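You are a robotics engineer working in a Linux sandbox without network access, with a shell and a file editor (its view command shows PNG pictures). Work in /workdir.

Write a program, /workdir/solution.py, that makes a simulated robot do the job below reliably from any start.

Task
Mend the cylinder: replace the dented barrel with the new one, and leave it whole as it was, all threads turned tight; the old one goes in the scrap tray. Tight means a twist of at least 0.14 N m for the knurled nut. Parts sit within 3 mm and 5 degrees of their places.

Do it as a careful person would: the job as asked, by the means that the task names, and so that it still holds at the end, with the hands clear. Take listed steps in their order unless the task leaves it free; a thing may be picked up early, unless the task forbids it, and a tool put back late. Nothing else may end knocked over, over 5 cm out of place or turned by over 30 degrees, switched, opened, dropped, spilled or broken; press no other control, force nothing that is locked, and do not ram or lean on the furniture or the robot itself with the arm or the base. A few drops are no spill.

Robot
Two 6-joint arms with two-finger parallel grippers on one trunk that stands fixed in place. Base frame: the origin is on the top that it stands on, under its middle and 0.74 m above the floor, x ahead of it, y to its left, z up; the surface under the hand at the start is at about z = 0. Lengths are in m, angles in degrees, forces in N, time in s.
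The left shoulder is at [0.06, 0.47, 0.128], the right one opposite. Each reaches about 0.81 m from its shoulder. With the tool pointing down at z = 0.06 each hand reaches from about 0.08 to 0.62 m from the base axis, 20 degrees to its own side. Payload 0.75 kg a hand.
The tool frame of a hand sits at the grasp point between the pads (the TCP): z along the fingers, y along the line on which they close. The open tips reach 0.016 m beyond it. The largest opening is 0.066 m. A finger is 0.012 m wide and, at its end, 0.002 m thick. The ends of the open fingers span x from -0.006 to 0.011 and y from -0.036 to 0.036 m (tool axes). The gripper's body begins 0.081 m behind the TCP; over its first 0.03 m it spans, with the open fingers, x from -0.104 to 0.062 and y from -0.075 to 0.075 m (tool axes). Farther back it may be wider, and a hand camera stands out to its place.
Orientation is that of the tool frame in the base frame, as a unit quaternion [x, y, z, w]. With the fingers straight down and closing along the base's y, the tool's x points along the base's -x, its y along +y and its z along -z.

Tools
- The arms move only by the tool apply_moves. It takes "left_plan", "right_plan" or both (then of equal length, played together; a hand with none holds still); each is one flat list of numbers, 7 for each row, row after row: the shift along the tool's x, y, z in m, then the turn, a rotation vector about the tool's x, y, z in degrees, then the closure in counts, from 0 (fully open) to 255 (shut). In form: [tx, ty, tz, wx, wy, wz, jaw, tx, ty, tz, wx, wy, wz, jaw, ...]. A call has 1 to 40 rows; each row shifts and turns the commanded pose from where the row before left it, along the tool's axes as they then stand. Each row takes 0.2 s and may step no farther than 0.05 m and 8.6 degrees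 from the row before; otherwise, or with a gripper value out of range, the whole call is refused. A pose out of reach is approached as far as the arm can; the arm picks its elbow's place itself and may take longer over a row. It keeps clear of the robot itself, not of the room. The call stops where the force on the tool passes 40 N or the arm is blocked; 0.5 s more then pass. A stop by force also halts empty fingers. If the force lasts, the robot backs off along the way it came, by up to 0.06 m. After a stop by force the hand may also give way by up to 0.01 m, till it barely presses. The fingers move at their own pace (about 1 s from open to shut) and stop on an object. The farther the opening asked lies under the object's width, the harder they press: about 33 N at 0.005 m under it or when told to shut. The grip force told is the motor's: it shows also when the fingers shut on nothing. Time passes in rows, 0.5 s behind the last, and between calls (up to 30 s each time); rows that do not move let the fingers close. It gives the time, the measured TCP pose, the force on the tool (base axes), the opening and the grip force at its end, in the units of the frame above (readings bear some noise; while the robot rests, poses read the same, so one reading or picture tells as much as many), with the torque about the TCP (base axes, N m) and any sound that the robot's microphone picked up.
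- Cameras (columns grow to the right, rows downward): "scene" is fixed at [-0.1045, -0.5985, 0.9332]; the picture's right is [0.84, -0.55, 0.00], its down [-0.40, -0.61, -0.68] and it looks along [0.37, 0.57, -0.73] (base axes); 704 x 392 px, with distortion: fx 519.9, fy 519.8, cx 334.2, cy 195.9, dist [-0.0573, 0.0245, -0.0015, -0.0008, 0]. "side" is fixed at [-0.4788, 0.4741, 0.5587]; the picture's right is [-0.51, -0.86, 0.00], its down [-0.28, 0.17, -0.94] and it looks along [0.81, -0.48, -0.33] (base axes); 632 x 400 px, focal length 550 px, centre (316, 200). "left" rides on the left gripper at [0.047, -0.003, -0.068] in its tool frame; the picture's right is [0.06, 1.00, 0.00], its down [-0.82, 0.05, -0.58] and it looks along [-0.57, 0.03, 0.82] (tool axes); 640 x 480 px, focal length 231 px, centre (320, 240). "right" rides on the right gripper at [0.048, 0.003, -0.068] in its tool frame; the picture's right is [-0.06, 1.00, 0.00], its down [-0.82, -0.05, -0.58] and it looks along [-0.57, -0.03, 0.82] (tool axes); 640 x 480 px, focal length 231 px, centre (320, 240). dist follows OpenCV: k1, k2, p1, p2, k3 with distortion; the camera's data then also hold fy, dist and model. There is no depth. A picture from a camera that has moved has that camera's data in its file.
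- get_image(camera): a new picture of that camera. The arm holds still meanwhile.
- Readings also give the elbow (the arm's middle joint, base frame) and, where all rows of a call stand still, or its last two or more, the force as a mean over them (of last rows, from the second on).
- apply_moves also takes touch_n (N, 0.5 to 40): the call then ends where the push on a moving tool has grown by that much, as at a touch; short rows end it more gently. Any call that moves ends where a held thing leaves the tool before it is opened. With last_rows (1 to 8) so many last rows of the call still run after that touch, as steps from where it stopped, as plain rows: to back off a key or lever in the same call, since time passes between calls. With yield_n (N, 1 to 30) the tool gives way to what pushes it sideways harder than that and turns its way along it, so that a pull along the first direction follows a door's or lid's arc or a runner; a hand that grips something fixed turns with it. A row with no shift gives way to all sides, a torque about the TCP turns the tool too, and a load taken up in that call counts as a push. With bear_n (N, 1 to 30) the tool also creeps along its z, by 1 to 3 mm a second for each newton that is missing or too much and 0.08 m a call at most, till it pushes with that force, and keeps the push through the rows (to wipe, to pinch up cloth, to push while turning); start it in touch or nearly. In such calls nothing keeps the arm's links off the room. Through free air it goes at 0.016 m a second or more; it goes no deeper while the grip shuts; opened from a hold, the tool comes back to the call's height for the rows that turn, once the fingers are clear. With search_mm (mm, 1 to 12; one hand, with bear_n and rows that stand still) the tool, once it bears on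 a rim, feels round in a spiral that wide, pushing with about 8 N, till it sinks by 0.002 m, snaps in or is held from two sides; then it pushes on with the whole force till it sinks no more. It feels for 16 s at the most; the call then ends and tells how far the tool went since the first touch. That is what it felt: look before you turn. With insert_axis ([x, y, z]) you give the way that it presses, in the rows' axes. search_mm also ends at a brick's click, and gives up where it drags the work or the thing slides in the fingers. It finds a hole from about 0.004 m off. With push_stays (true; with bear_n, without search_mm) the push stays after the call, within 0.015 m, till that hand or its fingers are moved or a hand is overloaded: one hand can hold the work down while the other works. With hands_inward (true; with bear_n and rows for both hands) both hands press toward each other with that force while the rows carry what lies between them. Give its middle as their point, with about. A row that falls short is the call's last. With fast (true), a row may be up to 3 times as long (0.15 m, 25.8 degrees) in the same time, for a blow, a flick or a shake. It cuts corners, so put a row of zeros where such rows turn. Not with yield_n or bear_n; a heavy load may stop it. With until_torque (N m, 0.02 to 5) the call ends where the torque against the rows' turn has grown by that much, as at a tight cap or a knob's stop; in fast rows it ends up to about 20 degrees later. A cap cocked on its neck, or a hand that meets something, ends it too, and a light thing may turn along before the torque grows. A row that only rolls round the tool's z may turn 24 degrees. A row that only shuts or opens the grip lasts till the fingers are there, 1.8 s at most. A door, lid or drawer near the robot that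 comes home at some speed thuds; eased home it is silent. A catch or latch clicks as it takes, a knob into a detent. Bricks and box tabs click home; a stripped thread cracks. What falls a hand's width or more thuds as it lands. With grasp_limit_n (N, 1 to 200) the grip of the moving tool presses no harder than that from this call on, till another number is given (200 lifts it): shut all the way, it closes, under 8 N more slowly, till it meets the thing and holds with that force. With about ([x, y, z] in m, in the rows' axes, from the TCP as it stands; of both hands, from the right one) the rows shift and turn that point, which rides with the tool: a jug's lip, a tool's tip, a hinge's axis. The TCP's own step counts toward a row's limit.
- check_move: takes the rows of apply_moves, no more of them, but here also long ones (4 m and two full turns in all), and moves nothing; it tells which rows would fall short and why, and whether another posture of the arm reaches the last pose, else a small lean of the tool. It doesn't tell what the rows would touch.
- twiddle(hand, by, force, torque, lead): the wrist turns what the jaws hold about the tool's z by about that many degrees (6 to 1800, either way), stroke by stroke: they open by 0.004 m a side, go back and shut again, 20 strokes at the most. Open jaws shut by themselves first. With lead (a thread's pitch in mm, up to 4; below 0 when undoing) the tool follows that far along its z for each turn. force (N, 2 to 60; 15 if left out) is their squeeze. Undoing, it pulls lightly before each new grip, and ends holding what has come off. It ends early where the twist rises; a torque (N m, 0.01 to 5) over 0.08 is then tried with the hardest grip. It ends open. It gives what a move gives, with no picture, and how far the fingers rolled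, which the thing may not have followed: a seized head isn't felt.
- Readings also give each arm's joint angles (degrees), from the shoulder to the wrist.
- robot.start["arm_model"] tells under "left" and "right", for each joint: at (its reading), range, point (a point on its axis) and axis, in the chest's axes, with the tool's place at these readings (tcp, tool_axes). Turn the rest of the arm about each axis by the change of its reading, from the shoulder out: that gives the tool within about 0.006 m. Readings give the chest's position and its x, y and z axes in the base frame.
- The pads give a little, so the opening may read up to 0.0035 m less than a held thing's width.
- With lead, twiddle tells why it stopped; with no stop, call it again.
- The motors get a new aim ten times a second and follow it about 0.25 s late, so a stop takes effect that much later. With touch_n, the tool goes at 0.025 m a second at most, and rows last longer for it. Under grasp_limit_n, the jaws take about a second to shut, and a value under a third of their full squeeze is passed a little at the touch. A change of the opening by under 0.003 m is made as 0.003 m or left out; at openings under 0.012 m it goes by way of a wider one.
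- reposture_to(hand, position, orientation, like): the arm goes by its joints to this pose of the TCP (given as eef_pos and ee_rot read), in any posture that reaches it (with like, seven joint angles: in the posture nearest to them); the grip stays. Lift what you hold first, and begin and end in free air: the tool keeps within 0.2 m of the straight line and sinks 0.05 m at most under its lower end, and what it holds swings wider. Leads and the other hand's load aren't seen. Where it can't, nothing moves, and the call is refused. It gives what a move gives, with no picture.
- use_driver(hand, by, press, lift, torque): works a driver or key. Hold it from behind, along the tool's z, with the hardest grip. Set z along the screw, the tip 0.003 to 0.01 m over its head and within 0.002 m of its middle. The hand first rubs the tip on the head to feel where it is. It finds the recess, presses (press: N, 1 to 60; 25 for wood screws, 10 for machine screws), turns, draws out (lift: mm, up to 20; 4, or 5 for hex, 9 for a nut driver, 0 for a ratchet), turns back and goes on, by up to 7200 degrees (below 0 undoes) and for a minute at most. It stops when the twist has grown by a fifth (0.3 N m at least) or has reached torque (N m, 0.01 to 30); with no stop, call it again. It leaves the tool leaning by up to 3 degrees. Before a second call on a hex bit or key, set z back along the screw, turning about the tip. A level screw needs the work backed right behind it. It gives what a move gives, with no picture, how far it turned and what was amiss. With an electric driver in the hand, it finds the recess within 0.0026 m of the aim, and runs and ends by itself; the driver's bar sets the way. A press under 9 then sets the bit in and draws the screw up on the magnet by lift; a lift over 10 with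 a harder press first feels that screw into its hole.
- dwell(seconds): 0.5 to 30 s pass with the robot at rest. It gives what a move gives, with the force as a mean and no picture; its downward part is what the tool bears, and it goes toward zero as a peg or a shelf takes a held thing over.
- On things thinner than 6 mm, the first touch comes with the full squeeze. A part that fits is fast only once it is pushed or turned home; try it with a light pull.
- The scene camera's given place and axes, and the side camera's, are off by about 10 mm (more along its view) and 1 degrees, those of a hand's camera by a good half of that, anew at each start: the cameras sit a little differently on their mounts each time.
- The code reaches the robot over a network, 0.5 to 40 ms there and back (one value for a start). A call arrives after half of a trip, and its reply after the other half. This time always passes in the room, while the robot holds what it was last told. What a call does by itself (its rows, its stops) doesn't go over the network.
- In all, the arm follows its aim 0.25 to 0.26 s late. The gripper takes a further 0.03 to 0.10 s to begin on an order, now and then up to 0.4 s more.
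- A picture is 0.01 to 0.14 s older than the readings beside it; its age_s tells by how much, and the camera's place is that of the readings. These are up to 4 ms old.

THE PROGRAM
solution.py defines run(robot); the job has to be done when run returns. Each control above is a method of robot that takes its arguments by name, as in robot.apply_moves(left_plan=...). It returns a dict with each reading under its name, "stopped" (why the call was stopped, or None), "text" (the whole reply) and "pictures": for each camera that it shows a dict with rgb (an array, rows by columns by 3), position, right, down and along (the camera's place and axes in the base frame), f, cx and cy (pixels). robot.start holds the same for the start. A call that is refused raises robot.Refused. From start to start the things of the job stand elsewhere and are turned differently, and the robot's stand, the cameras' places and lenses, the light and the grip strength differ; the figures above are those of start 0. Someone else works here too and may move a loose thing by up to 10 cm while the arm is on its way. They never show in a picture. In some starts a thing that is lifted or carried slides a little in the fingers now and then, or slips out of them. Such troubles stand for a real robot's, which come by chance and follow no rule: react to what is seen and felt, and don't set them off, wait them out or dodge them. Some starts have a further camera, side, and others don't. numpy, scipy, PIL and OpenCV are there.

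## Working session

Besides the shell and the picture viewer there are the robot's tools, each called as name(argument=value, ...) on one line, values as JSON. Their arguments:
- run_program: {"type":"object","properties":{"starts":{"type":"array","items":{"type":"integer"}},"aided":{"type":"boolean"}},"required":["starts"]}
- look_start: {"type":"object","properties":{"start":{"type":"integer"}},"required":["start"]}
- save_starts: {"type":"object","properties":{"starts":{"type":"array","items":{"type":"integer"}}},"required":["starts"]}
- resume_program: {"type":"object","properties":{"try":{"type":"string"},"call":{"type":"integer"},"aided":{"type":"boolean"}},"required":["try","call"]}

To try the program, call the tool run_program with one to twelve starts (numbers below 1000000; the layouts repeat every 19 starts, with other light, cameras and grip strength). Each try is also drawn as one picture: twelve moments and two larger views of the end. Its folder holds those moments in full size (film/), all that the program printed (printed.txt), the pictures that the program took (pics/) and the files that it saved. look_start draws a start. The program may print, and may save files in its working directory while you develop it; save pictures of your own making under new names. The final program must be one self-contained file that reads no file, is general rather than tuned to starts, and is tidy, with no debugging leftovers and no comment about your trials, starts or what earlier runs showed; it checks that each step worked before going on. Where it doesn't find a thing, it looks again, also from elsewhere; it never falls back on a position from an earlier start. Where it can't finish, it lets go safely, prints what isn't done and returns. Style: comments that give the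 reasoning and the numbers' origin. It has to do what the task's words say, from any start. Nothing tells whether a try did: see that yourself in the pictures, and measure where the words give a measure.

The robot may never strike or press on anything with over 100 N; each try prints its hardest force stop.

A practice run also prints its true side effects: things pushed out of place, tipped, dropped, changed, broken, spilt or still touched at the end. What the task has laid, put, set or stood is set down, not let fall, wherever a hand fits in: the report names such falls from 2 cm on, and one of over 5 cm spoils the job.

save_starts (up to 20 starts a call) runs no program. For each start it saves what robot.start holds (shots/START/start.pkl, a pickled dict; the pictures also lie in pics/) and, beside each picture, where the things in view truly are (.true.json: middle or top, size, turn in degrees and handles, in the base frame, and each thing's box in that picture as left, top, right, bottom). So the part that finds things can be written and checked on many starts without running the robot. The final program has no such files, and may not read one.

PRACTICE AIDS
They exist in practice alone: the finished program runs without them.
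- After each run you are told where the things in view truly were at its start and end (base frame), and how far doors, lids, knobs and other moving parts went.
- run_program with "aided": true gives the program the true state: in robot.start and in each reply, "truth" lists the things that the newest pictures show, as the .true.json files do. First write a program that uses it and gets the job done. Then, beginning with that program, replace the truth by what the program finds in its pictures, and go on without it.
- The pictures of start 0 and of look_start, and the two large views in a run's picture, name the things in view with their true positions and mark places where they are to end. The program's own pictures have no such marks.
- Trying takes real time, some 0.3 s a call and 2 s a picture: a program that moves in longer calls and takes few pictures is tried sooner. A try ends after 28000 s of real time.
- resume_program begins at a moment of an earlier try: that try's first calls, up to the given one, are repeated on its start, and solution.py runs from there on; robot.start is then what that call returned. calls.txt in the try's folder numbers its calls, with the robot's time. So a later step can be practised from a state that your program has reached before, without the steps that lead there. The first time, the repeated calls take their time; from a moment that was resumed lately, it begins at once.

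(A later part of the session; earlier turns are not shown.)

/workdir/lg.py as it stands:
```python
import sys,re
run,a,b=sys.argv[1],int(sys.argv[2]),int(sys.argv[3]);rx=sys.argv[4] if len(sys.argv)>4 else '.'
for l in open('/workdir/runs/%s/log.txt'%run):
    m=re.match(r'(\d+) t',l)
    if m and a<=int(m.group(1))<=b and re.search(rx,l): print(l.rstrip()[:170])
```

```bash
cd /workdir && cp -r src src_036 && python3 lg.py 036_start75 340 560 | head -120
```

```text
342 t647 STEP 6 new barrel onto the cylinder
342 t647  RECOVER 0.0634
343 t649  SURVEY
345 t650    locate left True 0.79 [0.5 0.3 0.1|0.3 -0.1 0.0]
347 t657    locate left True 0.79 [0.2 -0.1 0.5|0.3 0.1 -0.0]
349 t664    locate left True 0.77 [-0.1 0.1 -0.4|0.1 -0.1 0.1]
351 t667    locate left True 0.77 [0.5 -0.6 -0.4|-0.0 0.0 0.1]
353 t671    locate left True 0.82 [0.4 -0.3 -0.1|0.1 -0.1 -0.1]
353 t671  surveyed ['(0.138 -0.118 0.0000 84)', '(0.283 0.428 0.0000 86)'] (0.246 0.110 0.0000 -3) (-0.001 -0.002 0.0000 -2)
353 t671   search new barrel  0.78 (0.178 0.085 0.0245 axis 84 TIP 90) best raw 0.78
355 t689    locate left True 0.81 [-0.0 0.1 0.3|0.3 -0.0 0.1]
355 t689   search new barrel near 0.78 (0.179 0.086 0.0244 axis 83 TIP 90) best raw 0.78
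355 t689  ROLL new barrel (0.179 0.086 0.0244 axis 83 TIP 90)
359 t696    locate left True 0.81 [0.3 0.2 0.1|0.1 -0.1 0.1]
372 t709    settle False 12 [0.7 3.4 0.6|-0.2 0.7 0.3]
378 t716   felt 0.1 6 off [-3.2 -1.   0.1]
380 t720  SURVEY
384 t729    locate left True 0.80 [0.6 0.2 0.2|0.2 -0.2 -0.1]
386 t736    locate left True 0.84 [0.3 -0.0 0.3|0.3 0.1 0.0]
388 t742    locate left True 0.80 [-0.2 0.3 -0.1|0.1 -0.1 -0.1]
390 t746    locate left True 0.78 [-0.4 -0.2 -0.5|0.1 0.0 0.0]
392 t749    locate left True 0.84 [0.3 0.0 -0.0|0.1 -0.1 -0.0]
392 t749  surveyed ['(0.138 -0.118 0.0000 84)', '(0.283 0.427 0.0000 86)'] (0.246 0.110 0.0000 -3) (-0.002 -0.002 0.0000 -2)
392 t749   search new barrel  0.77 (0.116 0.089 0.0230 axis 91 TIP 89) best raw 0.77
396 t769   search new barrel near 0.87 (0.117 0.089 0.0257 axis 92 TIP 89) best raw 0.87
396 t769  TAKE new barrel left turn 189 tilt 60  (0.117 0.089 0.0259 axis 92 TIP 89)
398 t778    confirm new barrel True 0.90 [-0.4 0.1 -0.5|-0.1 0.0 0.0] False (0.116 0.088 0.0263 axis 92 TIP 89)
400 t779    confirm new barrel True 0.91 [0.4 -0.1 0.3|0.0 0.0 0.0] False (0.116 0.089 0.0259 axis 92 TIP 90)
408 t788   felt 0.0 8 off [ 0.3 -0.1 -0. ]
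411 t792    hold 0.69 [-0.7 -0.4 -1.1|-0.0 -0.5 -0.1] 0.051
411 t792  taken 0.051 32.5
411 t792  PUT new barrel onto the cylinder via
415 t799    hold 0.65 [-0.1 -0.0 -0.1|0.0 -0.2 0.0] 0.051
417 t802    hold 0.69 [0.1 0.0 0.1|-0.1 0.2 -0.1] 0.051
427 t812   felt 1.9 9 off [-0.1 -0.4  1.8]
430 t816    confirm new barrel True 0.89 [-1.8 12.3 -0.5|-0.2 -0.0 -0.0] False (0.286 -0.080 0.0264 axis 60 TIP 90)
430 t816  TAKE new barrel left turn 192 tilt 45  (0.286 -0.080 0.0264 axis 60 TIP 90)
433 t821    confirm new barrel True 0.86 [-1.2 -0.3 1.8|-0.1 -0.0 0.0] False (0.287 -0.078 0.0277 axis 60 TIP 89)
435 t823    confirm new barrel True 0.86 [0.8 0.0 -1.6|0.0 0.0 0.0] False (0.286 -0.080 0.0269 axis 60 TIP 90)
443 t832   felt 0.0 8 off [ 0.3 -0.4  0. ]
446 t836 SAY stopped in row 9 (left hand): the held thing left the tool; the commanded pose is now the measured one; looking again
446 t836  RECOVER 0.0
448 t840  SURVEY
451 t847    locate left True 0.82 [0.3 0.2 0.2|0.2 -0.1 0.0]
453 t854    locate left True 0.81 [0.2 -0.1 0.3|0.3 0.1 0.0]
455 t860    locate left True 0.76 [0.0 0.2 -0.3|0.1 0.0 -0.0]
457 t864    locate left True 0.78 [-0.1 -0.2 -0.4|0.0 0.1 -0.0]
459 t867    locate left True 0.80 [0.3 -0.5 -0.1|0.1 -0.1 0.0]
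459 t867  surveyed ['(0.138 -0.118 0.0000 84)', '(0.283 0.428 0.0000 86)'] (0.246 0.110 0.0000 -3) (-0.002 -0.002 0.0000 -2)
459 t867   search new barrel  0.73 (0.247 -0.093 0.0247 axis 46 TIP 91) best raw 0.73
462 t885   search new barrel near 0.86 (0.248 -0.092 0.0270 axis 46 TIP 89) best raw 0.86
462 t885  TAKE new barrel left turn 0 tilt 45  (0.248 -0.092 0.0272 axis 46 TIP 89)
464 t895    confirm new barrel True 0.80 [0.4 0.2 -1.0|-0.5 0.0 -0.0] False (0.247 -0.093 0.0268 axis 47 TIP 90)
466 t897    confirm new barrel True 0.71 [0.7 -0.6 0.6|-0.2 0.0 -0.0] False (0.248 -0.093 0.0261 axis 47 TIP 90)
475 t907   felt 0.0 9 off [-0.3  0.1 -0.7]
478 t911    hold 0.81 [0.4 0.0 -0.8|-0.4 0.1 0.4] 0.0511
478 t911  taken 0.0511 33.3
478 t911  PUT new barrel onto the cylinder via
481 t918    hold 0.79 [-0.0 0.1 -0.0|-0.4 -0.2 0.4] 0.0511
483 t921    hold 0.79 [0.1 -0.0 0.0|0.1 0.1 -0.1] 0.0511
492 t930   felt 1.4 9 off [-1.2  1.3  1.4]
495 t933    confirm new barrel True 0.80 [-0.7 -0.1 0.0|-0.0 0.0 -0.0] False (0.309 -0.082 0.0002 -114)
495 t933  TAKE new barrel left turn 48 tilt 25  (0.309 -0.082 0.0002 -114)
498 t938    confirm new barrel True 0.81 [0.1 0.2 -0.6|-0.0 -0.0 0.0] False (0.310 -0.083 -0.0004 -114)
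500 t940    confirm new barrel True 0.83 [0.5 -0.2 -0.1|0.0 -0.0 -0.0] False (0.309 -0.083 -0.0005 -114)
506 t947   felt 0.1 6 off [-0.3 -0.   0.1]
509 t950    hold 0.61 [-1.5 -0.2 -0.5|-0.0 0.5 0.0] 0.0513
509 t950  taken 0.0513 32.4
509 t950  PUT new barrel onto the cylinder
512 t955    hold 0.69 [0.7 0.1 -1.2|-0.1 -0.3 0.0] 0.0513
512 t955    locate left True 0.74 [0.2 0.1 0.4|0.1 0.2 -0.0]
515 t959   felt 0.0 3 off [ 0.5 -0.6 -3.2]
516 t959    hold 0.69 [-0.1 -0.0 0.1|0.0 -0.1 -0.0] 0.0513
516 t959    locate left True 0.75 [0.2 0.1 0.2|0.1 0.0 0.1]
521 t963    hold 0.67 [0.1 -0.0 -0.0|-0.0 0.2 0.0] 0.0513
521 t963    locate left True 0.76 [-0.1 -0.1 0.2|0.1 0.0 -0.1]
523 t965    dip 9.0 from 174.5 [  0.8  -1.7 -11.8]
523 t965   threaded True 11 [1.0 0.6 92.7|-0.4 0.8 0.2]
529 t973   felt 0.0 6 off [ 0.1 -0.2 -0.3]
530 t973    hold 0.78 [0.6 -0.1 -0.6|0.2 0.6 -0.1] 0.0513
534 t976    hold 0.72 [-0.3 0.1 0.2|-0.1 -0.3 0.0] 0.0513
537 t978    dip 8.4 from 108.9 [-0.3  0.4 -9.1]
537 t978   threaded True 14 [0.1 0.3 29.8|-0.8 0.8 -0.4]
545 t987   felt 1.3 8 off [ 0.1 -0.1  1.3]
548 t990    locate left True 0.84 [0.6 -0.1 0.1|0.1 -0.1 -0.0]
548 t990    confirm new barrel True 0.85 [0.0 0.0 -0.2|0.0 0.0 0.0] True rise 0.1
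548 t990 END
```

```bash
cd /workdir && wc -l src/*.py final.py && cat build.py dev.py
```

```text
    84 src/p0_head.py
   265 src/p1_edges.py
    49 src/p2_shapes.py
   407 src/p3_hand.py
   129 src/p4_bench.py
   286 src/p5_things.py
   236 src/p6_plan.py
   499 src/p7_job.py
  1960 final.py
  3915 total
import glob
src='\n\n'.join(open(f).read().rstrip('\n')+'\n' for f in sorted(glob.glob('/workdir/src/p*.py')))
open('/workdir/core.py','w').write(src)
open('/workdir/final.py','w').write(''.join(l for l in src.splitlines(True) if not l.rstrip().endswith('#dev')))
"""dev harness: logs every step of core.Job into log.txt, checkpoints before each step"""
from dh import *
import core,traceback,functools
LOG=None;ROB=None
def log(*a):
    print(ROB.n,'t%.0f'%(ROB.log[-1][3].get('t',0) if ROB.log and 't' in ROB.log[-1][3] else ROB.t),*a,file=LOG,flush=True)
def fmt(T): d=untwist(T);return '[%.1f %.1f %.1f|%.1f %.1f %.1f]'%(*(d[:3]*1e3),*np.degrees(d[3:]))
def xy(T): return '(%.3f %.3f %.4f %d)'%(*T[:3,3],heading(T)) if T[2,2]>.999 else '(%.3f %.3f %.4f axis %d TIP %d)'%(*T[:3,3],math.degrees(math.atan2(T[1,2],T[0,2])),math.degrees(math.acos(max(-1,T[2,2]))))
def hook(cls,name,before=None,after=None):
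    f=getattr(cls,name)
    @functools.wraps(f)
    def g(s,*a,**k):
        c=before(s,*a,**k) if before else None
        r=f(s,*a,**k)
        if after: after(s,r,c,*a,**k)
        return r
    setattr(cls,name,g)
def short(a): return {k:v for k,v in a.items() if 'plan' not in k}
def setup(robot):
    global LOG,ROB
    LOG=open('log.txt','w');ROB=robot;robot.t=0
    def call_after(s,r,c,rows,aim,**k):
        robot.t=s.reply['t']
        if r: log('  TWIST',s.name,k,'roll %.0f'%s.roll,'Mz %.2f'%s.torque)
        snd=[l for l in s.reply['text'].split('\n') if 'sound' in l or 'thud' in l or 'crack' in l or 'click' in l]
        if snd: log('  SOUND',snd)
    hook(Hand,'call',None,call_after)
    hook(Hand,'locate',lambda s,*a:s.tool,lambda s,r,c,*a:s.score and log('   locate',s.name,r,'%.2f'%s.score,fmt(inv(c)@s.tool)))
    hook(Hand,'settle',lambda s,*a,**k:robot.n,lambda s,r,c,T,*a,**k:(not r or robot.n-c>5) and log('   settle',r,robot.n-c,fmt(inv(T)@s.tool)))
    hook(Job,'check_hold',lambda s,h,p:h.hold,lambda s,r,c,h,p:log('   hold %.2f'%h.hold_score,fmt(h.hold@inv(c)),h.gap))
    hook(Missing,'__init__',lambda s,p,v:log('   confirm',p.name,False,'%.2f'%p.score))
    hook(Job,'confirm',lambda s,p,v:p.pose,lambda s,r,c,p,v:log('   confirm',p.name,True,'%.2f'%p.score,fmt(inv(c)@p.pose) if c is not None else '',p.mounted,'rise %.1f'%(p.rise*1e3) if p.mounted else xy(p.pose)))
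    hook(Job,'take',lambda s,h,p,t,g:log(' TAKE',p.name,h.name,'turn',t,'tilt %.0f'%math.degrees(math.acos(min(1,-g.pose[2,2]))),'WALL' if g.by_wall else '',xy(p.pose)),lambda s,r,c,h,*a:log(' taken',h.gap,h.reply[h.name+'_gripper_force']))
    hook(Job,'put',lambda s,h,w,stop=None:log(' PUT',h.part.name,w,'via' if stop else ''))
    hook(Job,'thread_on',lambda s,*a:robot.n,lambda s,r,c,h,T,l,w:log('  threaded',r,robot.n-c,fmt(inv(T)@h.held)))
    hook(Hand,'dip',lambda s,d:s.held,lambda s,r,c,d:log('   dip %.1f'%(d*1e3),'from %.1f'%(c[2,3]*1e3),np.round((s.held-c)[:3,3]*1e3,1)))
    hook(Hand,'feel_to',lambda s,*a:robot.n,lambda s,r,c,T,st:log('  felt %.1f'%(r*1e3),robot.n-c,'off',np.round((s.tool-T)[:3,3]*1e3,1)))
    robot.moves=[]
    hook(Hand,'follow',lambda s,p:(s.q,s.aim,s.middle),lambda s,r,c,p:robot.moves.append((robot.n,s.name,*c,np.array(p),s.q,s.aim,bool(s.part))))
    hook(Hand,'roll_to',None,lambda s,r,c,roll,jaw,step=23.9,**k:jaw==SHUT and abs(roll)==SWING and log('    stroke %d %.2f gap %.4f'%(s.roll,s.torque,s.gap)))
    hook(Job,'survey',lambda s,h:log(' SURVEY'),lambda s,r,c,h:log(' surveyed',[xy(t.pose) for t in s.bench.trays()],xy(s.bench.stand),xy(s.bench.origin)))
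    hook(Bench,'search',None,lambda s,r,c,v,p,least,tips=None,near=False:log('  search',p.name,'near'*near,'%.2f'%s.score,r is not None and xy(r),'best raw %.2f'%max([c[0] for c in s.cands]+[0])))
    hook(Tray,'confirm',lambda s,v:s.pose,lambda s,r,c,v:log('   tray',s.colour,r,fmt(inv(c)@s.pose)))
    hook(Job,'tighten',None,lambda s,r,c,h,n:log('  tighten',r,np.round(getattr(n,'torques',[]),2),h.gap,h.reply[h.name+'_gripper_force']))
    hook(Job,'roll_out',lambda s,p:log(' ROLL',p.name,xy(p.pose)))
    hook(Job,'recover',lambda s:log(' RECOVER',s.hands[0].gap))
    hook(Job,'place_hand',None,lambda s,r,c,h,p:log('   place',h.name,h in s.placed,'soft %.1f'%h.softness))
    robot.looks=[]
    def looked(s,v,c,h):
        b=s.bench
        if v is None: return
        robot.looks.append(dict(n=robot.n,hand=h.name,camera=v.camera,wood=v.wood,soft=h.softness,free=np.packbits(v.pic.free),placed=h in s.placed,
            held=h.part and (h.part.name,h.held),truth=robot.truth,origin=h.base,
            parts=b and [(p.pose,p.mounted) for p in b.parts],trays=b and [b.scrap_tray.pose,b.parts_tray.pose]))
    hook(Job,'look',None,looked)
    def step(s,p,w):
        k=12-len(s.steps);log('STEP',k,p.name,w)
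        keep=robot.log;robot.log=[];pickle.dump((robot,s),open('step%d.pkl'%k,'wb'));robot.log=keep
    hook(Job,'persist',step)
    def pr(*a): log('SAY',*a);print(robot.n,*a)
    core.print=pr
def go(robot,resume=None,do=Job.mend):
    if resume: robot,job=load(resume,robot)
    else: robot=Spy(robot);job=Job(robot)
    setup(robot)
    try: do(job);log('END')
    except Exception as e:
        log(traceback.format_exc());print('FAIL',robot.n,repr(e),traceback.format_exc().split('\n')[-5:-3])
    finally: pickle.dump(robot.log,open('calls.pkl','wb'));pickle.dump(robot.moves,open('moves.pkl','wb'));pickle.dump(robot.looks,open('looks.pkl','wb'))

def drops(plan):
    """inject slip-outs: plan = {(part name, n-th lift of it)}; the fingers open at the end of that lift"""
    counts={}
    look=Job.look;take=Job.take;armed=[False]
    def take2(s,h,p,t,g):
        counts[p.name]=counts.get(p.name,0)+1;armed[0]=(p.name,counts[p.name]) in plan
        try: return take(s,h,p,t,g)
        finally: armed[0]=False
    def look2(s,h):
        if armed[0] and h.part:
            armed[0]=False;log(' DROP',h.part.name,xy(h.held))
            h.set_jaw(float(243*(1-min(h.gap+.006,.066)/.066)));h.set_jaw(SHUT);h.set_jaw(SHUT)
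        return look(s,h)
    Job.take=take2;Job.look=look2
def start_no():
    import re;return int(re.search(r'start(\d+)',os.getcwd()).group(1))
```

```bash
cd /workdir && python3 build.py && sed -n 1,420p final.py
```

```text
import math
from contextlib import suppress

import cv2
import numpy as np
from scipy import linalg, ndimage
from scipy.spatial.transform import Rotation

MM = 0.001
UP = np.array([0.0, 0.0, 1.0])


# ---------------------------------------------------------------- poses

def rot(vec):
    return cv2.Rodrigues(np.asarray(vec, float))[0]


def rotvec(matrix):
    return Rotation.from_matrix(matrix).as_rotvec()


def pose(position=(0, 0, 0), axes=None):
    T = np.eye(4)
    T[:3, 3] = position
    if axes is not None:
        T[:3, :3] = axes
    return T


def spin(degrees):
    return pose(axes=rot(UP * math.radians(degrees)))


def shift(x=0.0, y=0.0, z=0.0):
    return pose((x, y, z))


def inv(T):
    return pose(-T[:3, :3].T @ T[:3, 3], T[:3, :3].T)


def move(T, points):
    return np.asarray(points, float) @ T[:3, :3].T + T[:3, 3]


def twist(d):
    """Six numbers (shift, rotation vector) as a pose."""
    return pose(d[:3], rot(d[3:]))


def untwist(T):
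    return np.r_[T[:3, 3], rotvec(T[:3, :3])]


def wrap(degrees, period=360.0):
    return (degrees + period / 2) % period - period / 2


def heading(T):
    return math.degrees(math.atan2(T[1, 0], T[0, 0]))


def lean(T):
    """Degrees between a pose's z axis and the vertical, either way up."""
    return math.degrees(math.acos(min(1.0, abs(T[2, 2]))))


def tip_of(T):
    """0 for a thing that stands upright, 90 for one on its side, 180 for one on its head."""
    return 0 if T[2, 2] > 0.95 else 180 if T[2, 2] < -0.95 else 90


def about(point, motions):
    """Turns about a point instead of the origin."""
    return pose(point) @ motions @ pose(-point)


def norm(v):
    return float(np.linalg.norm(v))


def first(pair):
    return pair[0]


# ---------------------------------------------------------------- pictures and edge models

class Picture:
    """One camera frame as an ideal pinhole picture; `given` is the camera pose that came with it."""

    def __init__(self, data):
        self.f, self.centre = float(data["f"]), np.array([data["cx"], data["cy"]], float)
        rgb = np.ascontiguousarray(data["rgb"], dtype=np.uint8)
        if data.get("dist") is not None:
            ideal = np.array([[self.f, 0, data["cx"]], [0, self.f, data["cy"]], [0, 0, 1.0]])
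            lens = ideal.copy()
            lens[1, 1] = data.get("fy", self.f)
            rgb = cv2.undistort(rgb, lens, np.array(data["dist"], float), None, ideal)
        self.rgb = rgb
        self.height, self.width = rgb.shape[:2]
        # One exposure for all pictures, so that one contrast threshold serves in any light.
        self.image = rgb.astype(np.float32) * np.float32(150.0 / max(np.percentile(rgb[::4, ::4].mean(2), 75), 30))
        axes = np.array([data["right"], data["down"], data["along"]], float).T
        self.given = pose(data["position"], Rotation.from_matrix(axes).as_matrix())
        self.free = np.ones(rgb.shape[:2], bool)
        self.edge_maps = {}

    def sharpen(self, amount):
        self.image = np.maximum(self.image + amount * (self.image - cv2.GaussianBlur(self.image, (0, 0), 1.2)), 0)

    def project(self, points):
        return points[..., :2] / np.maximum(points[..., 2:], 1e-4) * self.f + self.centre

    def rays(self, pixels):
        xy = (np.asarray(pixels, float) - self.centre) / self.f
        return np.concatenate([xy, np.ones(xy.shape[:-1] + (1,))], -1)

    def on_level(self, camera, pixels, z):
        """Where the rays through these pixels meet the height z."""
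        way = self.rays(pixels) @ camera[:3, :3].T
        return camera[:3, 3] + way * (z - camera[2, 3]) / np.minimum(way[..., 2:], -1e-3)

    def shows(self, pixels, margin=3):
        x, y = pixels[..., 0], pixels[..., 1]
        inside = (x > margin) & (y > margin) & (x < self.width - 1 - margin) & (y < self.height - 1 - margin)
        return inside & self.free[np.clip(y, 0, self.height - 1).astype(int), np.clip(x, 0, self.width - 1).astype(int)]

    def colours(self, pixels):
        flat = np.asarray(pixels, np.float32).reshape(-1, 2)
        count = len(flat)
        flat = np.resize(flat, (count // 1024 + 1, 1024, 2))
        found = cv2.remap(self.image, flat, None, cv2.INTER_LINEAR, borderMode=cv2.BORDER_REPLICATE)
        return found.reshape(-1, 3)[:count].reshape(np.shape(pixels)[:-1] + (3,))

    def contrast(self, pixels, normals, reach):
        """Colour change per pixel along each normal, in half-pixel steps, averaged along the edge."""
        steps = np.arange(-reach - 1, reach + 1.01, 0.5)
        along = np.stack([-normals[:, 1], normals[:, 0]], 1)
        line = pixels[:, None] + steps[None, :, None] * normals[:, None]
        profile = sum(self.colours(line + side * along[:, None]) for side in (-1.0, 0.0, 1.0)) / 3
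        return steps[1:-1], np.linalg.norm(profile[:, 2:] - profile[:, :-2], axis=2) / math.sqrt(3)

    def edges_near(self, pixels, normals, reach):
        """Offsets along each normal of the contrast peaks, and how sure each is (0 where there is none)."""
        steps, g = self.contrast(pixels, normals, reach)
        before, at, after = g[:, :-2], g[:, 1:-1], g[:, 2:]
        peak = (at >= before) & (at > after) & (at > 0.35 * ndimage.maximum_filter1d(g, 9, axis=1)[:, 1:-1])
        offsets = steps[1:-1] + 0.25 * (before - after) / np.minimum(before - 2 * at + after, -1e-6) * peak
        return offsets, peak * at ** 2 / (at ** 2 + 10.0 ** 2) * (at > 4)

    def edge_map(self, slack):
        """For each pixel and each of 8 directions: how well an edge of that direction shows within `slack` pixels."""
        if not self.edge_maps:
            smooth = cv2.GaussianBlur(self.image, (0, 0), 0.7)
            gx, gy = cv2.Scharr(smooth, -1, 1, 0) / 32, cv2.Scharr(smooth, -1, 0, 1) / 32
            xx, yy, xy = (gx * gx).mean(2), (gy * gy).mean(2), (gx * gy).mean(2)
            angle, strength = np.arctan2(2 * xy, xx - yy), (xx + yy) / (xx + yy + 6.0 ** 2)
            self.edge_maps[0] = [strength * np.maximum(np.cos(angle - k * math.pi / 4), 0) ** 2 for k in range(8)]
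        if slack not in self.edge_maps:
            spread = [cv2.dilate(m, np.ones((2 * slack - 1,) * 2, np.uint8)) for m in self.edge_maps[0]]
            self.edge_maps[slack] = np.array([cv2.blur(m, (3, 3)) for m in spread])
        return self.edge_maps[slack]


class Shape:
    """A rigid thing as the edges that show in a picture and the solids that hide other edges (mm in, m out)."""

    def __init__(self):
        self.points, self.ways = np.zeros((0, 3)), np.zeros((0, 3))
        self.sides, self.boxes, self.drums = [], [], []

    def _add(self, points, ways):
        self.points, self.ways = np.r_[self.points, points * MM], np.r_[self.ways, ways]
        return self

    def line(self, a, b, count):
        a, b = np.array(a, float), np.array(b, float)
        return self._add(a + np.outer((np.arange(count) + 1) / (count + 1), b - a), np.tile((b - a) / norm(b - a), (count, 1)))

    def outline(self, hx, hy, z, count):
        corners = [(hx, hy, z), (-hx, hy, z), (-hx, -hy, z), (hx, -hy, z)]
        for k in range(4):
            self.line(corners[k - 1], corners[k], count)
        return self

    def circle(self, x, y, z, r, count):
        t = (np.arange(count) + 0.5) * 2 * math.pi / count
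        return self._add(np.c_[x + r * np.cos(t), y + r * np.sin(t), np.full(count, z)], np.c_[-np.sin(t), np.cos(t), 0 * t])

    def box(self, hx, hy, z0, z1):
        self.boxes.append((np.array([-hx, -hy, z0]) * MM, np.array([hx, hy, z1]) * MM))
        return self

    def drum(self, x, y, r, z0, z1, count=0, hollow=False):
        """An upright cylinder or open tube, with `count` points on each of its two outlines."""
        self.drums.append((*np.array([x, y, r, z0, z1]) * MM, hollow))
        if count:
            self.sides.append((np.array([x, y]) * MM, r * MM, (z0 + (z1 - z0) * (np.arange(count) + 1) / (count + 1)) * MM))
        return self

    def edges(self, eye):
        points, ways = [self.points], [self.ways]
        for middle, r, heights in self.sides:
            towards = eye[:2] - middle
            grazing = math.acos(min(1.0, r / max(norm(towards), 1e-6)))
            for angle in math.atan2(towards[1], towards[0]) + np.array([-grazing, grazing]):
                points.append(np.c_[np.tile(middle + r * np.array([math.cos(angle), math.sin(angle)]), (len(heights), 1)), heights])
                ways.append(np.tile(UP, (len(heights), 1)))
        return np.concatenate(points), np.concatenate(ways)

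    def hides(self, eye, points):
        """Which sight lines pass through a solid; solids are shrunk a little so that their own edges show."""
        way = points - eye
        way = np.where(np.abs(way) < 1e-9, 1e-9, way)
        hidden = np.zeros(len(points), bool)
        skin = 0.15 * MM
        for low, high in self.boxes:
            a, b = (low + skin - eye) / way, (high - skin - eye) / way
            hidden |= np.maximum(np.minimum(a, b).max(1), 0) < np.minimum(np.maximum(a, b).min(1), 1)
        flat = (way[:, :2] ** 2).sum(1)
        for x, y, r, z0, z1, hollow in self.drums:
            off = eye[:2] - (x, y)
            middle = -(way[:, :2] @ off) / flat
            half = np.sqrt(np.maximum(middle ** 2 - (off @ off - (r - skin) ** 2) / flat, 0))
            a, b = (z0 + skin - eye[2]) / way[:, 2], (z1 - skin - eye[2]) / way[:, 2]
            enter, leave = np.maximum(np.minimum(a, b), 0), np.minimum(np.maximum(a, b), 1)
            crosses = np.maximum(middle - half, enter) < np.minimum(middle + half, leave)
            hidden |= crosses & ~(hollow & (middle - half < enter) & (middle + half > leave))
        return hidden


def moved(M, things):
    return [(shape, M @ T) for shape, T in things]


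def visible_edges(pic, camera, things, hiding=()):
    """Edge points and directions of (shape, pose) pairs that the camera can see, in the frame of the poses."""
    points, ways = [], []
    for shape, T in things:
        p, w = shape.edges(move(inv(T), camera[:3, 3]))
        points.append(move(T, p))
        ways.append(w @ T[:3, :3].T)
    points, ways = np.concatenate(points), np.concatenate(ways)
    local = move(inv(camera), points)
    seen = (local[:, 2] > 0.01) & pic.shows(pic.project(local))
    for shape, T in list(things) + list(hiding):
        back = inv(T)
        seen &= ~shape.hides(move(back, camera[:3, 3]), move(back, points))
    return points[seen], ways[seen]


def in_picture(pic, camera, points, ways):
    """Pixels and edge normals."""
    local = move(inv(camera), points)
    pixels = pic.project(local)
    along = pic.project(local + 1e-4 * ways @ camera[:3, :3]) - pixels
    along /= np.maximum(np.linalg.norm(along, axis=1, keepdims=True), 1e-9)
    return pixels, np.c_[along[:, 1], -along[:, 0]]


def edge_terms(pic, camera, points, ways, blur):
    """For a least-squares fit: each point's miss in pixels, its weight, and the miss's slope by the point's place.

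    Every contrast peak near a point votes, the nearer the more; a point with no peak within `blur` drops out.
    """
    pixels, normals = in_picture(pic, camera, points, ways)
    offsets, sure = pic.edges_near(pixels, normals, math.ceil(2.5 * blur + 0.5))
    votes = sure * np.exp(-0.5 * (offsets / blur) ** 2)
    total = votes.sum(1)
    miss = (votes * offsets).sum(1) / np.maximum(total, 1e-9)
    local = move(inv(camera), points)
    slope = np.c_[normals, -(normals * local[:, :2]).sum(1) / local[:, 2]] * pic.f / local[:, 2:]
    return miss, total / (total + 0.25), slope @ camera[:3, :3].T


def support(pic, camera, things, hiding=()):
    """The share of the visible edge points that have an edge within a pixel, and their number."""
    points, ways = visible_edges(pic, camera, things, hiding)
    if not len(points):
        return 0.0, 0
    offsets, sure = pic.edges_near(*in_picture(pic, camera, points, ways), 2)
    return float(np.minimum(1.5 * (sure * np.exp(-0.5 * (offsets / 0.7) ** 2)).max(1), 1).mean()), len(points)


def fit_pose(edges_at, pic, camera, pivot, spread, blurs):
    """Slide a set of edges onto the picture. Returns the motion that does it and that motion's covariance.

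    `edges_at(motion)` gives the visible edges after a motion; `spread` is the prior (6 x 6) on the motion,
    as a shift and turn in the axes of the pose `pivot`.
    """
    prior, d = np.linalg.inv(spread), np.zeros(6)
    info, axes = prior, pivot[:3, :3]
    for blur in blurs:
        points, ways = edges_at(pivot @ twist(d) @ inv(pivot))
        if len(points) < 6:
            break
        miss, weight, slope = edge_terms(pic, camera, points, ways, blur)
        J = np.c_[slope @ axes, np.cross(points - move(pivot, d[:3]), slope) @ axes]
        # Neighbouring points err together, so each counts as if it were good to a pixel or so.
        weight = weight / max(0.8, blur) ** 2
        info = prior + J.T @ (J * weight[:, None])
        step = np.linalg.solve(info, J.T @ (weight * miss) - prior @ d)
        d = np.r_[d[:3] + step[:3], rotvec(rot(step[3:]) @ rot(d[3:]))]
    return pivot @ twist(d) @ inv(pivot), np.linalg.inv(info)


def spread_of(mm, degrees):
    return np.diag(np.r_[np.broadcast_to(mm, 3) * MM, np.radians(np.broadcast_to(degrees, 3))] ** 2)


def best_shift(pic, camera, points, ways, reach):
    """The whole-picture shift in pixels that puts most edge points on edges, as a turn of the things about the camera."""
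    pixels, normals = in_picture(pic, camera, points, ways)
    steps, g = pic.contrast(pixels, normals, math.ceil(1.5 * reach))
    g = ndimage.maximum_filter1d(g ** 2 / (g ** 2 + 15.0 ** 2), 3, axis=1)
    grid = np.stack(np.meshgrid(*[np.arange(-reach, reach + 0.1, 1.0)] * 2), -1).reshape(-1, 2)
    index = np.rint((grid @ normals.T - steps[0]) * 2).astype(int)
    best = grid[g[np.arange(len(points)), index].mean(1).argmax()]
    a, b = pic.rays([pixels.mean(0), pixels.mean(0) + best])
    return camera @ pose(axes=rot(np.cross(a, b) / norm(a) / norm(b))) @ inv(camera)


def scan(pic, camera, points, ways, poses, slack):
    """A quick score for each of many poses of a set of edge points; points out of sight count as half-hearted."""
    maps, scores = pic.edge_map(slack), []
    for chunk in np.array_split(inv(camera) @ poses, len(poses) * len(points) // 200000 + 1):
        turn = chunk[:, :3, :3].transpose(0, 2, 1)
        local, along = points @ turn + chunk[:, None, :3, 3], ways @ turn
        pixels = pic.project(local)
        dx, dy = np.moveaxis(along[..., :2] * local[..., 2:] - local[..., :2] * along[..., 2:], -1, 0)
        direction = np.rint(np.arctan2(-dx, dy) * 8 / math.pi).astype(int) % 8
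        x, y = np.moveaxis(np.rint(np.clip(pixels, 0, (pic.width - 1, pic.height - 1))).astype(int), -1, 0)
        scores.append(np.where(pic.shows(pixels), maps[direction, y, x], 0.25).mean(1))
    return np.concatenate(scores)


def grid_of(*axes):
    """Poses for all combinations of shifts (three axes, m) and turns (three more, degrees)."""
    d = np.stack(np.meshgrid(*axes), -1).reshape(-1, 6).astype(float)
    poses = np.tile(np.eye(4), (len(d), 1, 1))
    poses[:, :3, 3], poses[:, :3, :3] = d[:, :3], Rotation.from_rotvec(np.radians(d[:, 3:])).as_matrix()
    return poses


def fit_thing(pic, camera, shape, T, spread, hiding=(), pivot=None):
    """How well the picture supports a thing near T, and its pose. `spread` is about `pivot`, or the thing's own origin."""
    M, _ = fit_pose(lambda M: visible_edges(pic, camera, [(shape, M @ T)], hiding), pic, camera, T if pivot is None else pivot,
                    spread, [3, 2, 2, 1.5, 1, 1, 0.8])
    score, count = support(pic, camera, [(shape, M @ T)], hiding)
    return score * min(1.0, count / 30), M @ T


# ---------------------------------------------------------------- the cylinder's parts
# Sizes in mm, measured in close-up pictures. Each part has its origin in the middle of its seating face.

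CORNERS = [(-23, -23), (23, 23), (-23, 23), (23, -23)]   # tie rods, in crosswise order
BARREL_SEAT, PISTON_TOP, COVER_SEAT, NUT_SEAT, ROD_TOP = 70, 105, 140, 160, 170
THREAD = 6                                              # a nut is free this far above its seat; the pitch is 1 mm
TRAY_HALF = np.array([85, 75]) * MM


def stand_shape():
    s = Shape().outline(49.8, 74.8, 7, 22).outline(50, 75, 0.5, 22).box(50, 75, 0, 7.5)
    s.outline(39.7, 43, 45.4, 12).box(40, 43, 8, 45.6).outline(30, 30, 46, 10).box(30, 30, 46, BARREL_SEAT)
    for x, y in CORNERS:
        s.circle(math.copysign(34, x), math.copysign(61, y), 12.7, 6.5, 12)
        s.drum(x, y, 2.9, BARREL_SEAT, 156, 10).drum(x, y, 3.05, 156, 168.7, 4).circle(x, y, ROD_TOP + 0.2, 2, 8)
    return s.circle(0, 0, PISTON_TOP, 20.25, 30).drum(0, 0, 23.1, BARREL_SEAT, 101, 4)


def cover_shape():
    s = Shape().outline(29.9, 29.9, 0, 14).outline(29.9, 29.9, 20, 14).box(30, 30, 0, 20)
    for x, y in CORNERS:
        s.circle(x, y, 20, 3.9, 12).circle(x, y, 0, 3.9, 12)
    return s.circle(0, 0, 22, 7.9, 20).circle(0, 0, 22, 4.4, 14).circle(0, 0, -5, 23.3, 30)


def barrel_shape():
    return (Shape().circle(0, 0, 70, 26.1, 48).circle(0, 0, 70, 23.7, 48).circle(0, 0, 0, 26.1, 30).circle(0, 0, 0, 23.7, 30)
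            .drum(0, 0, 26.2, 0, 70, 10, hollow=True))


STAND, COVER, NEW_BARREL = stand_shape(), cover_shape(), barrel_shape()
OLD_BARREL = barrel_shape().circle(0, 0, 10.8, 26.6, 30).circle(0, 0, 28.4, 26.6, 30)   # with its red band
NUT = (Shape().circle(0, 0, 20, 10.83, 28).circle(0, 0, 20, 3.15, 12).circle(0, 0, 8, 10.83, 24)
       .circle(0, 0, 0, 6.45, 16).circle(0, 0, 0, 3.15, 12).drum(0, 0, 10.83, 8, 20, 3).drum(0, 0, 6.45, 0, 8, 2))
NUT_HEAD, BARREL_AXIS = Shape().circle(0, 0, 16, 7, 16).points, Shape().line((0, 0, 0), (0, 0, 70), 12).points


def finger_shape(gap):
    """The fingers' three straight outline edges in the tool frame."""
    s = Shape()
    for side in (-1, 1):
        for a, b, count in (((8.36, 2.21, 15), (14.35, 15.35, -15), 24), ((8, 0.13, 16.2), (-0.3, 0, 15.8), 8),
                            ((-1.65, 0, 15), (-24.66, 6.39, -48), 36)):
            s.line(*[(x, side * (y + gap / 2 / MM), z) for x, y, z in (a, b)], count)
    return s


FINGER_OUTLINE = np.array([(8.4, 0, 16), (8.4, 2.2, 16), (15, 16, -17), (27.5, 25, -45), (27.5, 48, -45), (0, 48, -62),
                           (-27, 7, -56), (-1.6, 0, 16)]) * MM


# ---------------------------------------------------------------- one arm

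OPEN, SHUT, WIDEST = 0, 255, 66 * MM
TIP = 16 * MM                                             # the fingertips lie this far beyond the TCP
FLIP = pose(axes=np.diag([-1.0, 1.0, -1.0]))              # fingers down, camera on the robot's side
SLACK = np.radians([0.13, 1.05, 0.42, 0.1, 0.27, 0.17])  # half the dead band of each joint, from step tests
SAG = np.radians([0.5, 2.0, 1.2, 0.6, 0.8, 0.6])         # the most that gravity and chance shift those bands
LOCAL_ERROR = spread_of(0.7, 0.15)                        # what joint offsets leave unexplained
WAIST = math.radians(76.5)                                # check_move: at 77 degrees the arm meets the trunk


class Trouble(Exception):
    """A step did not work out."""


class Missing(Trouble):
```

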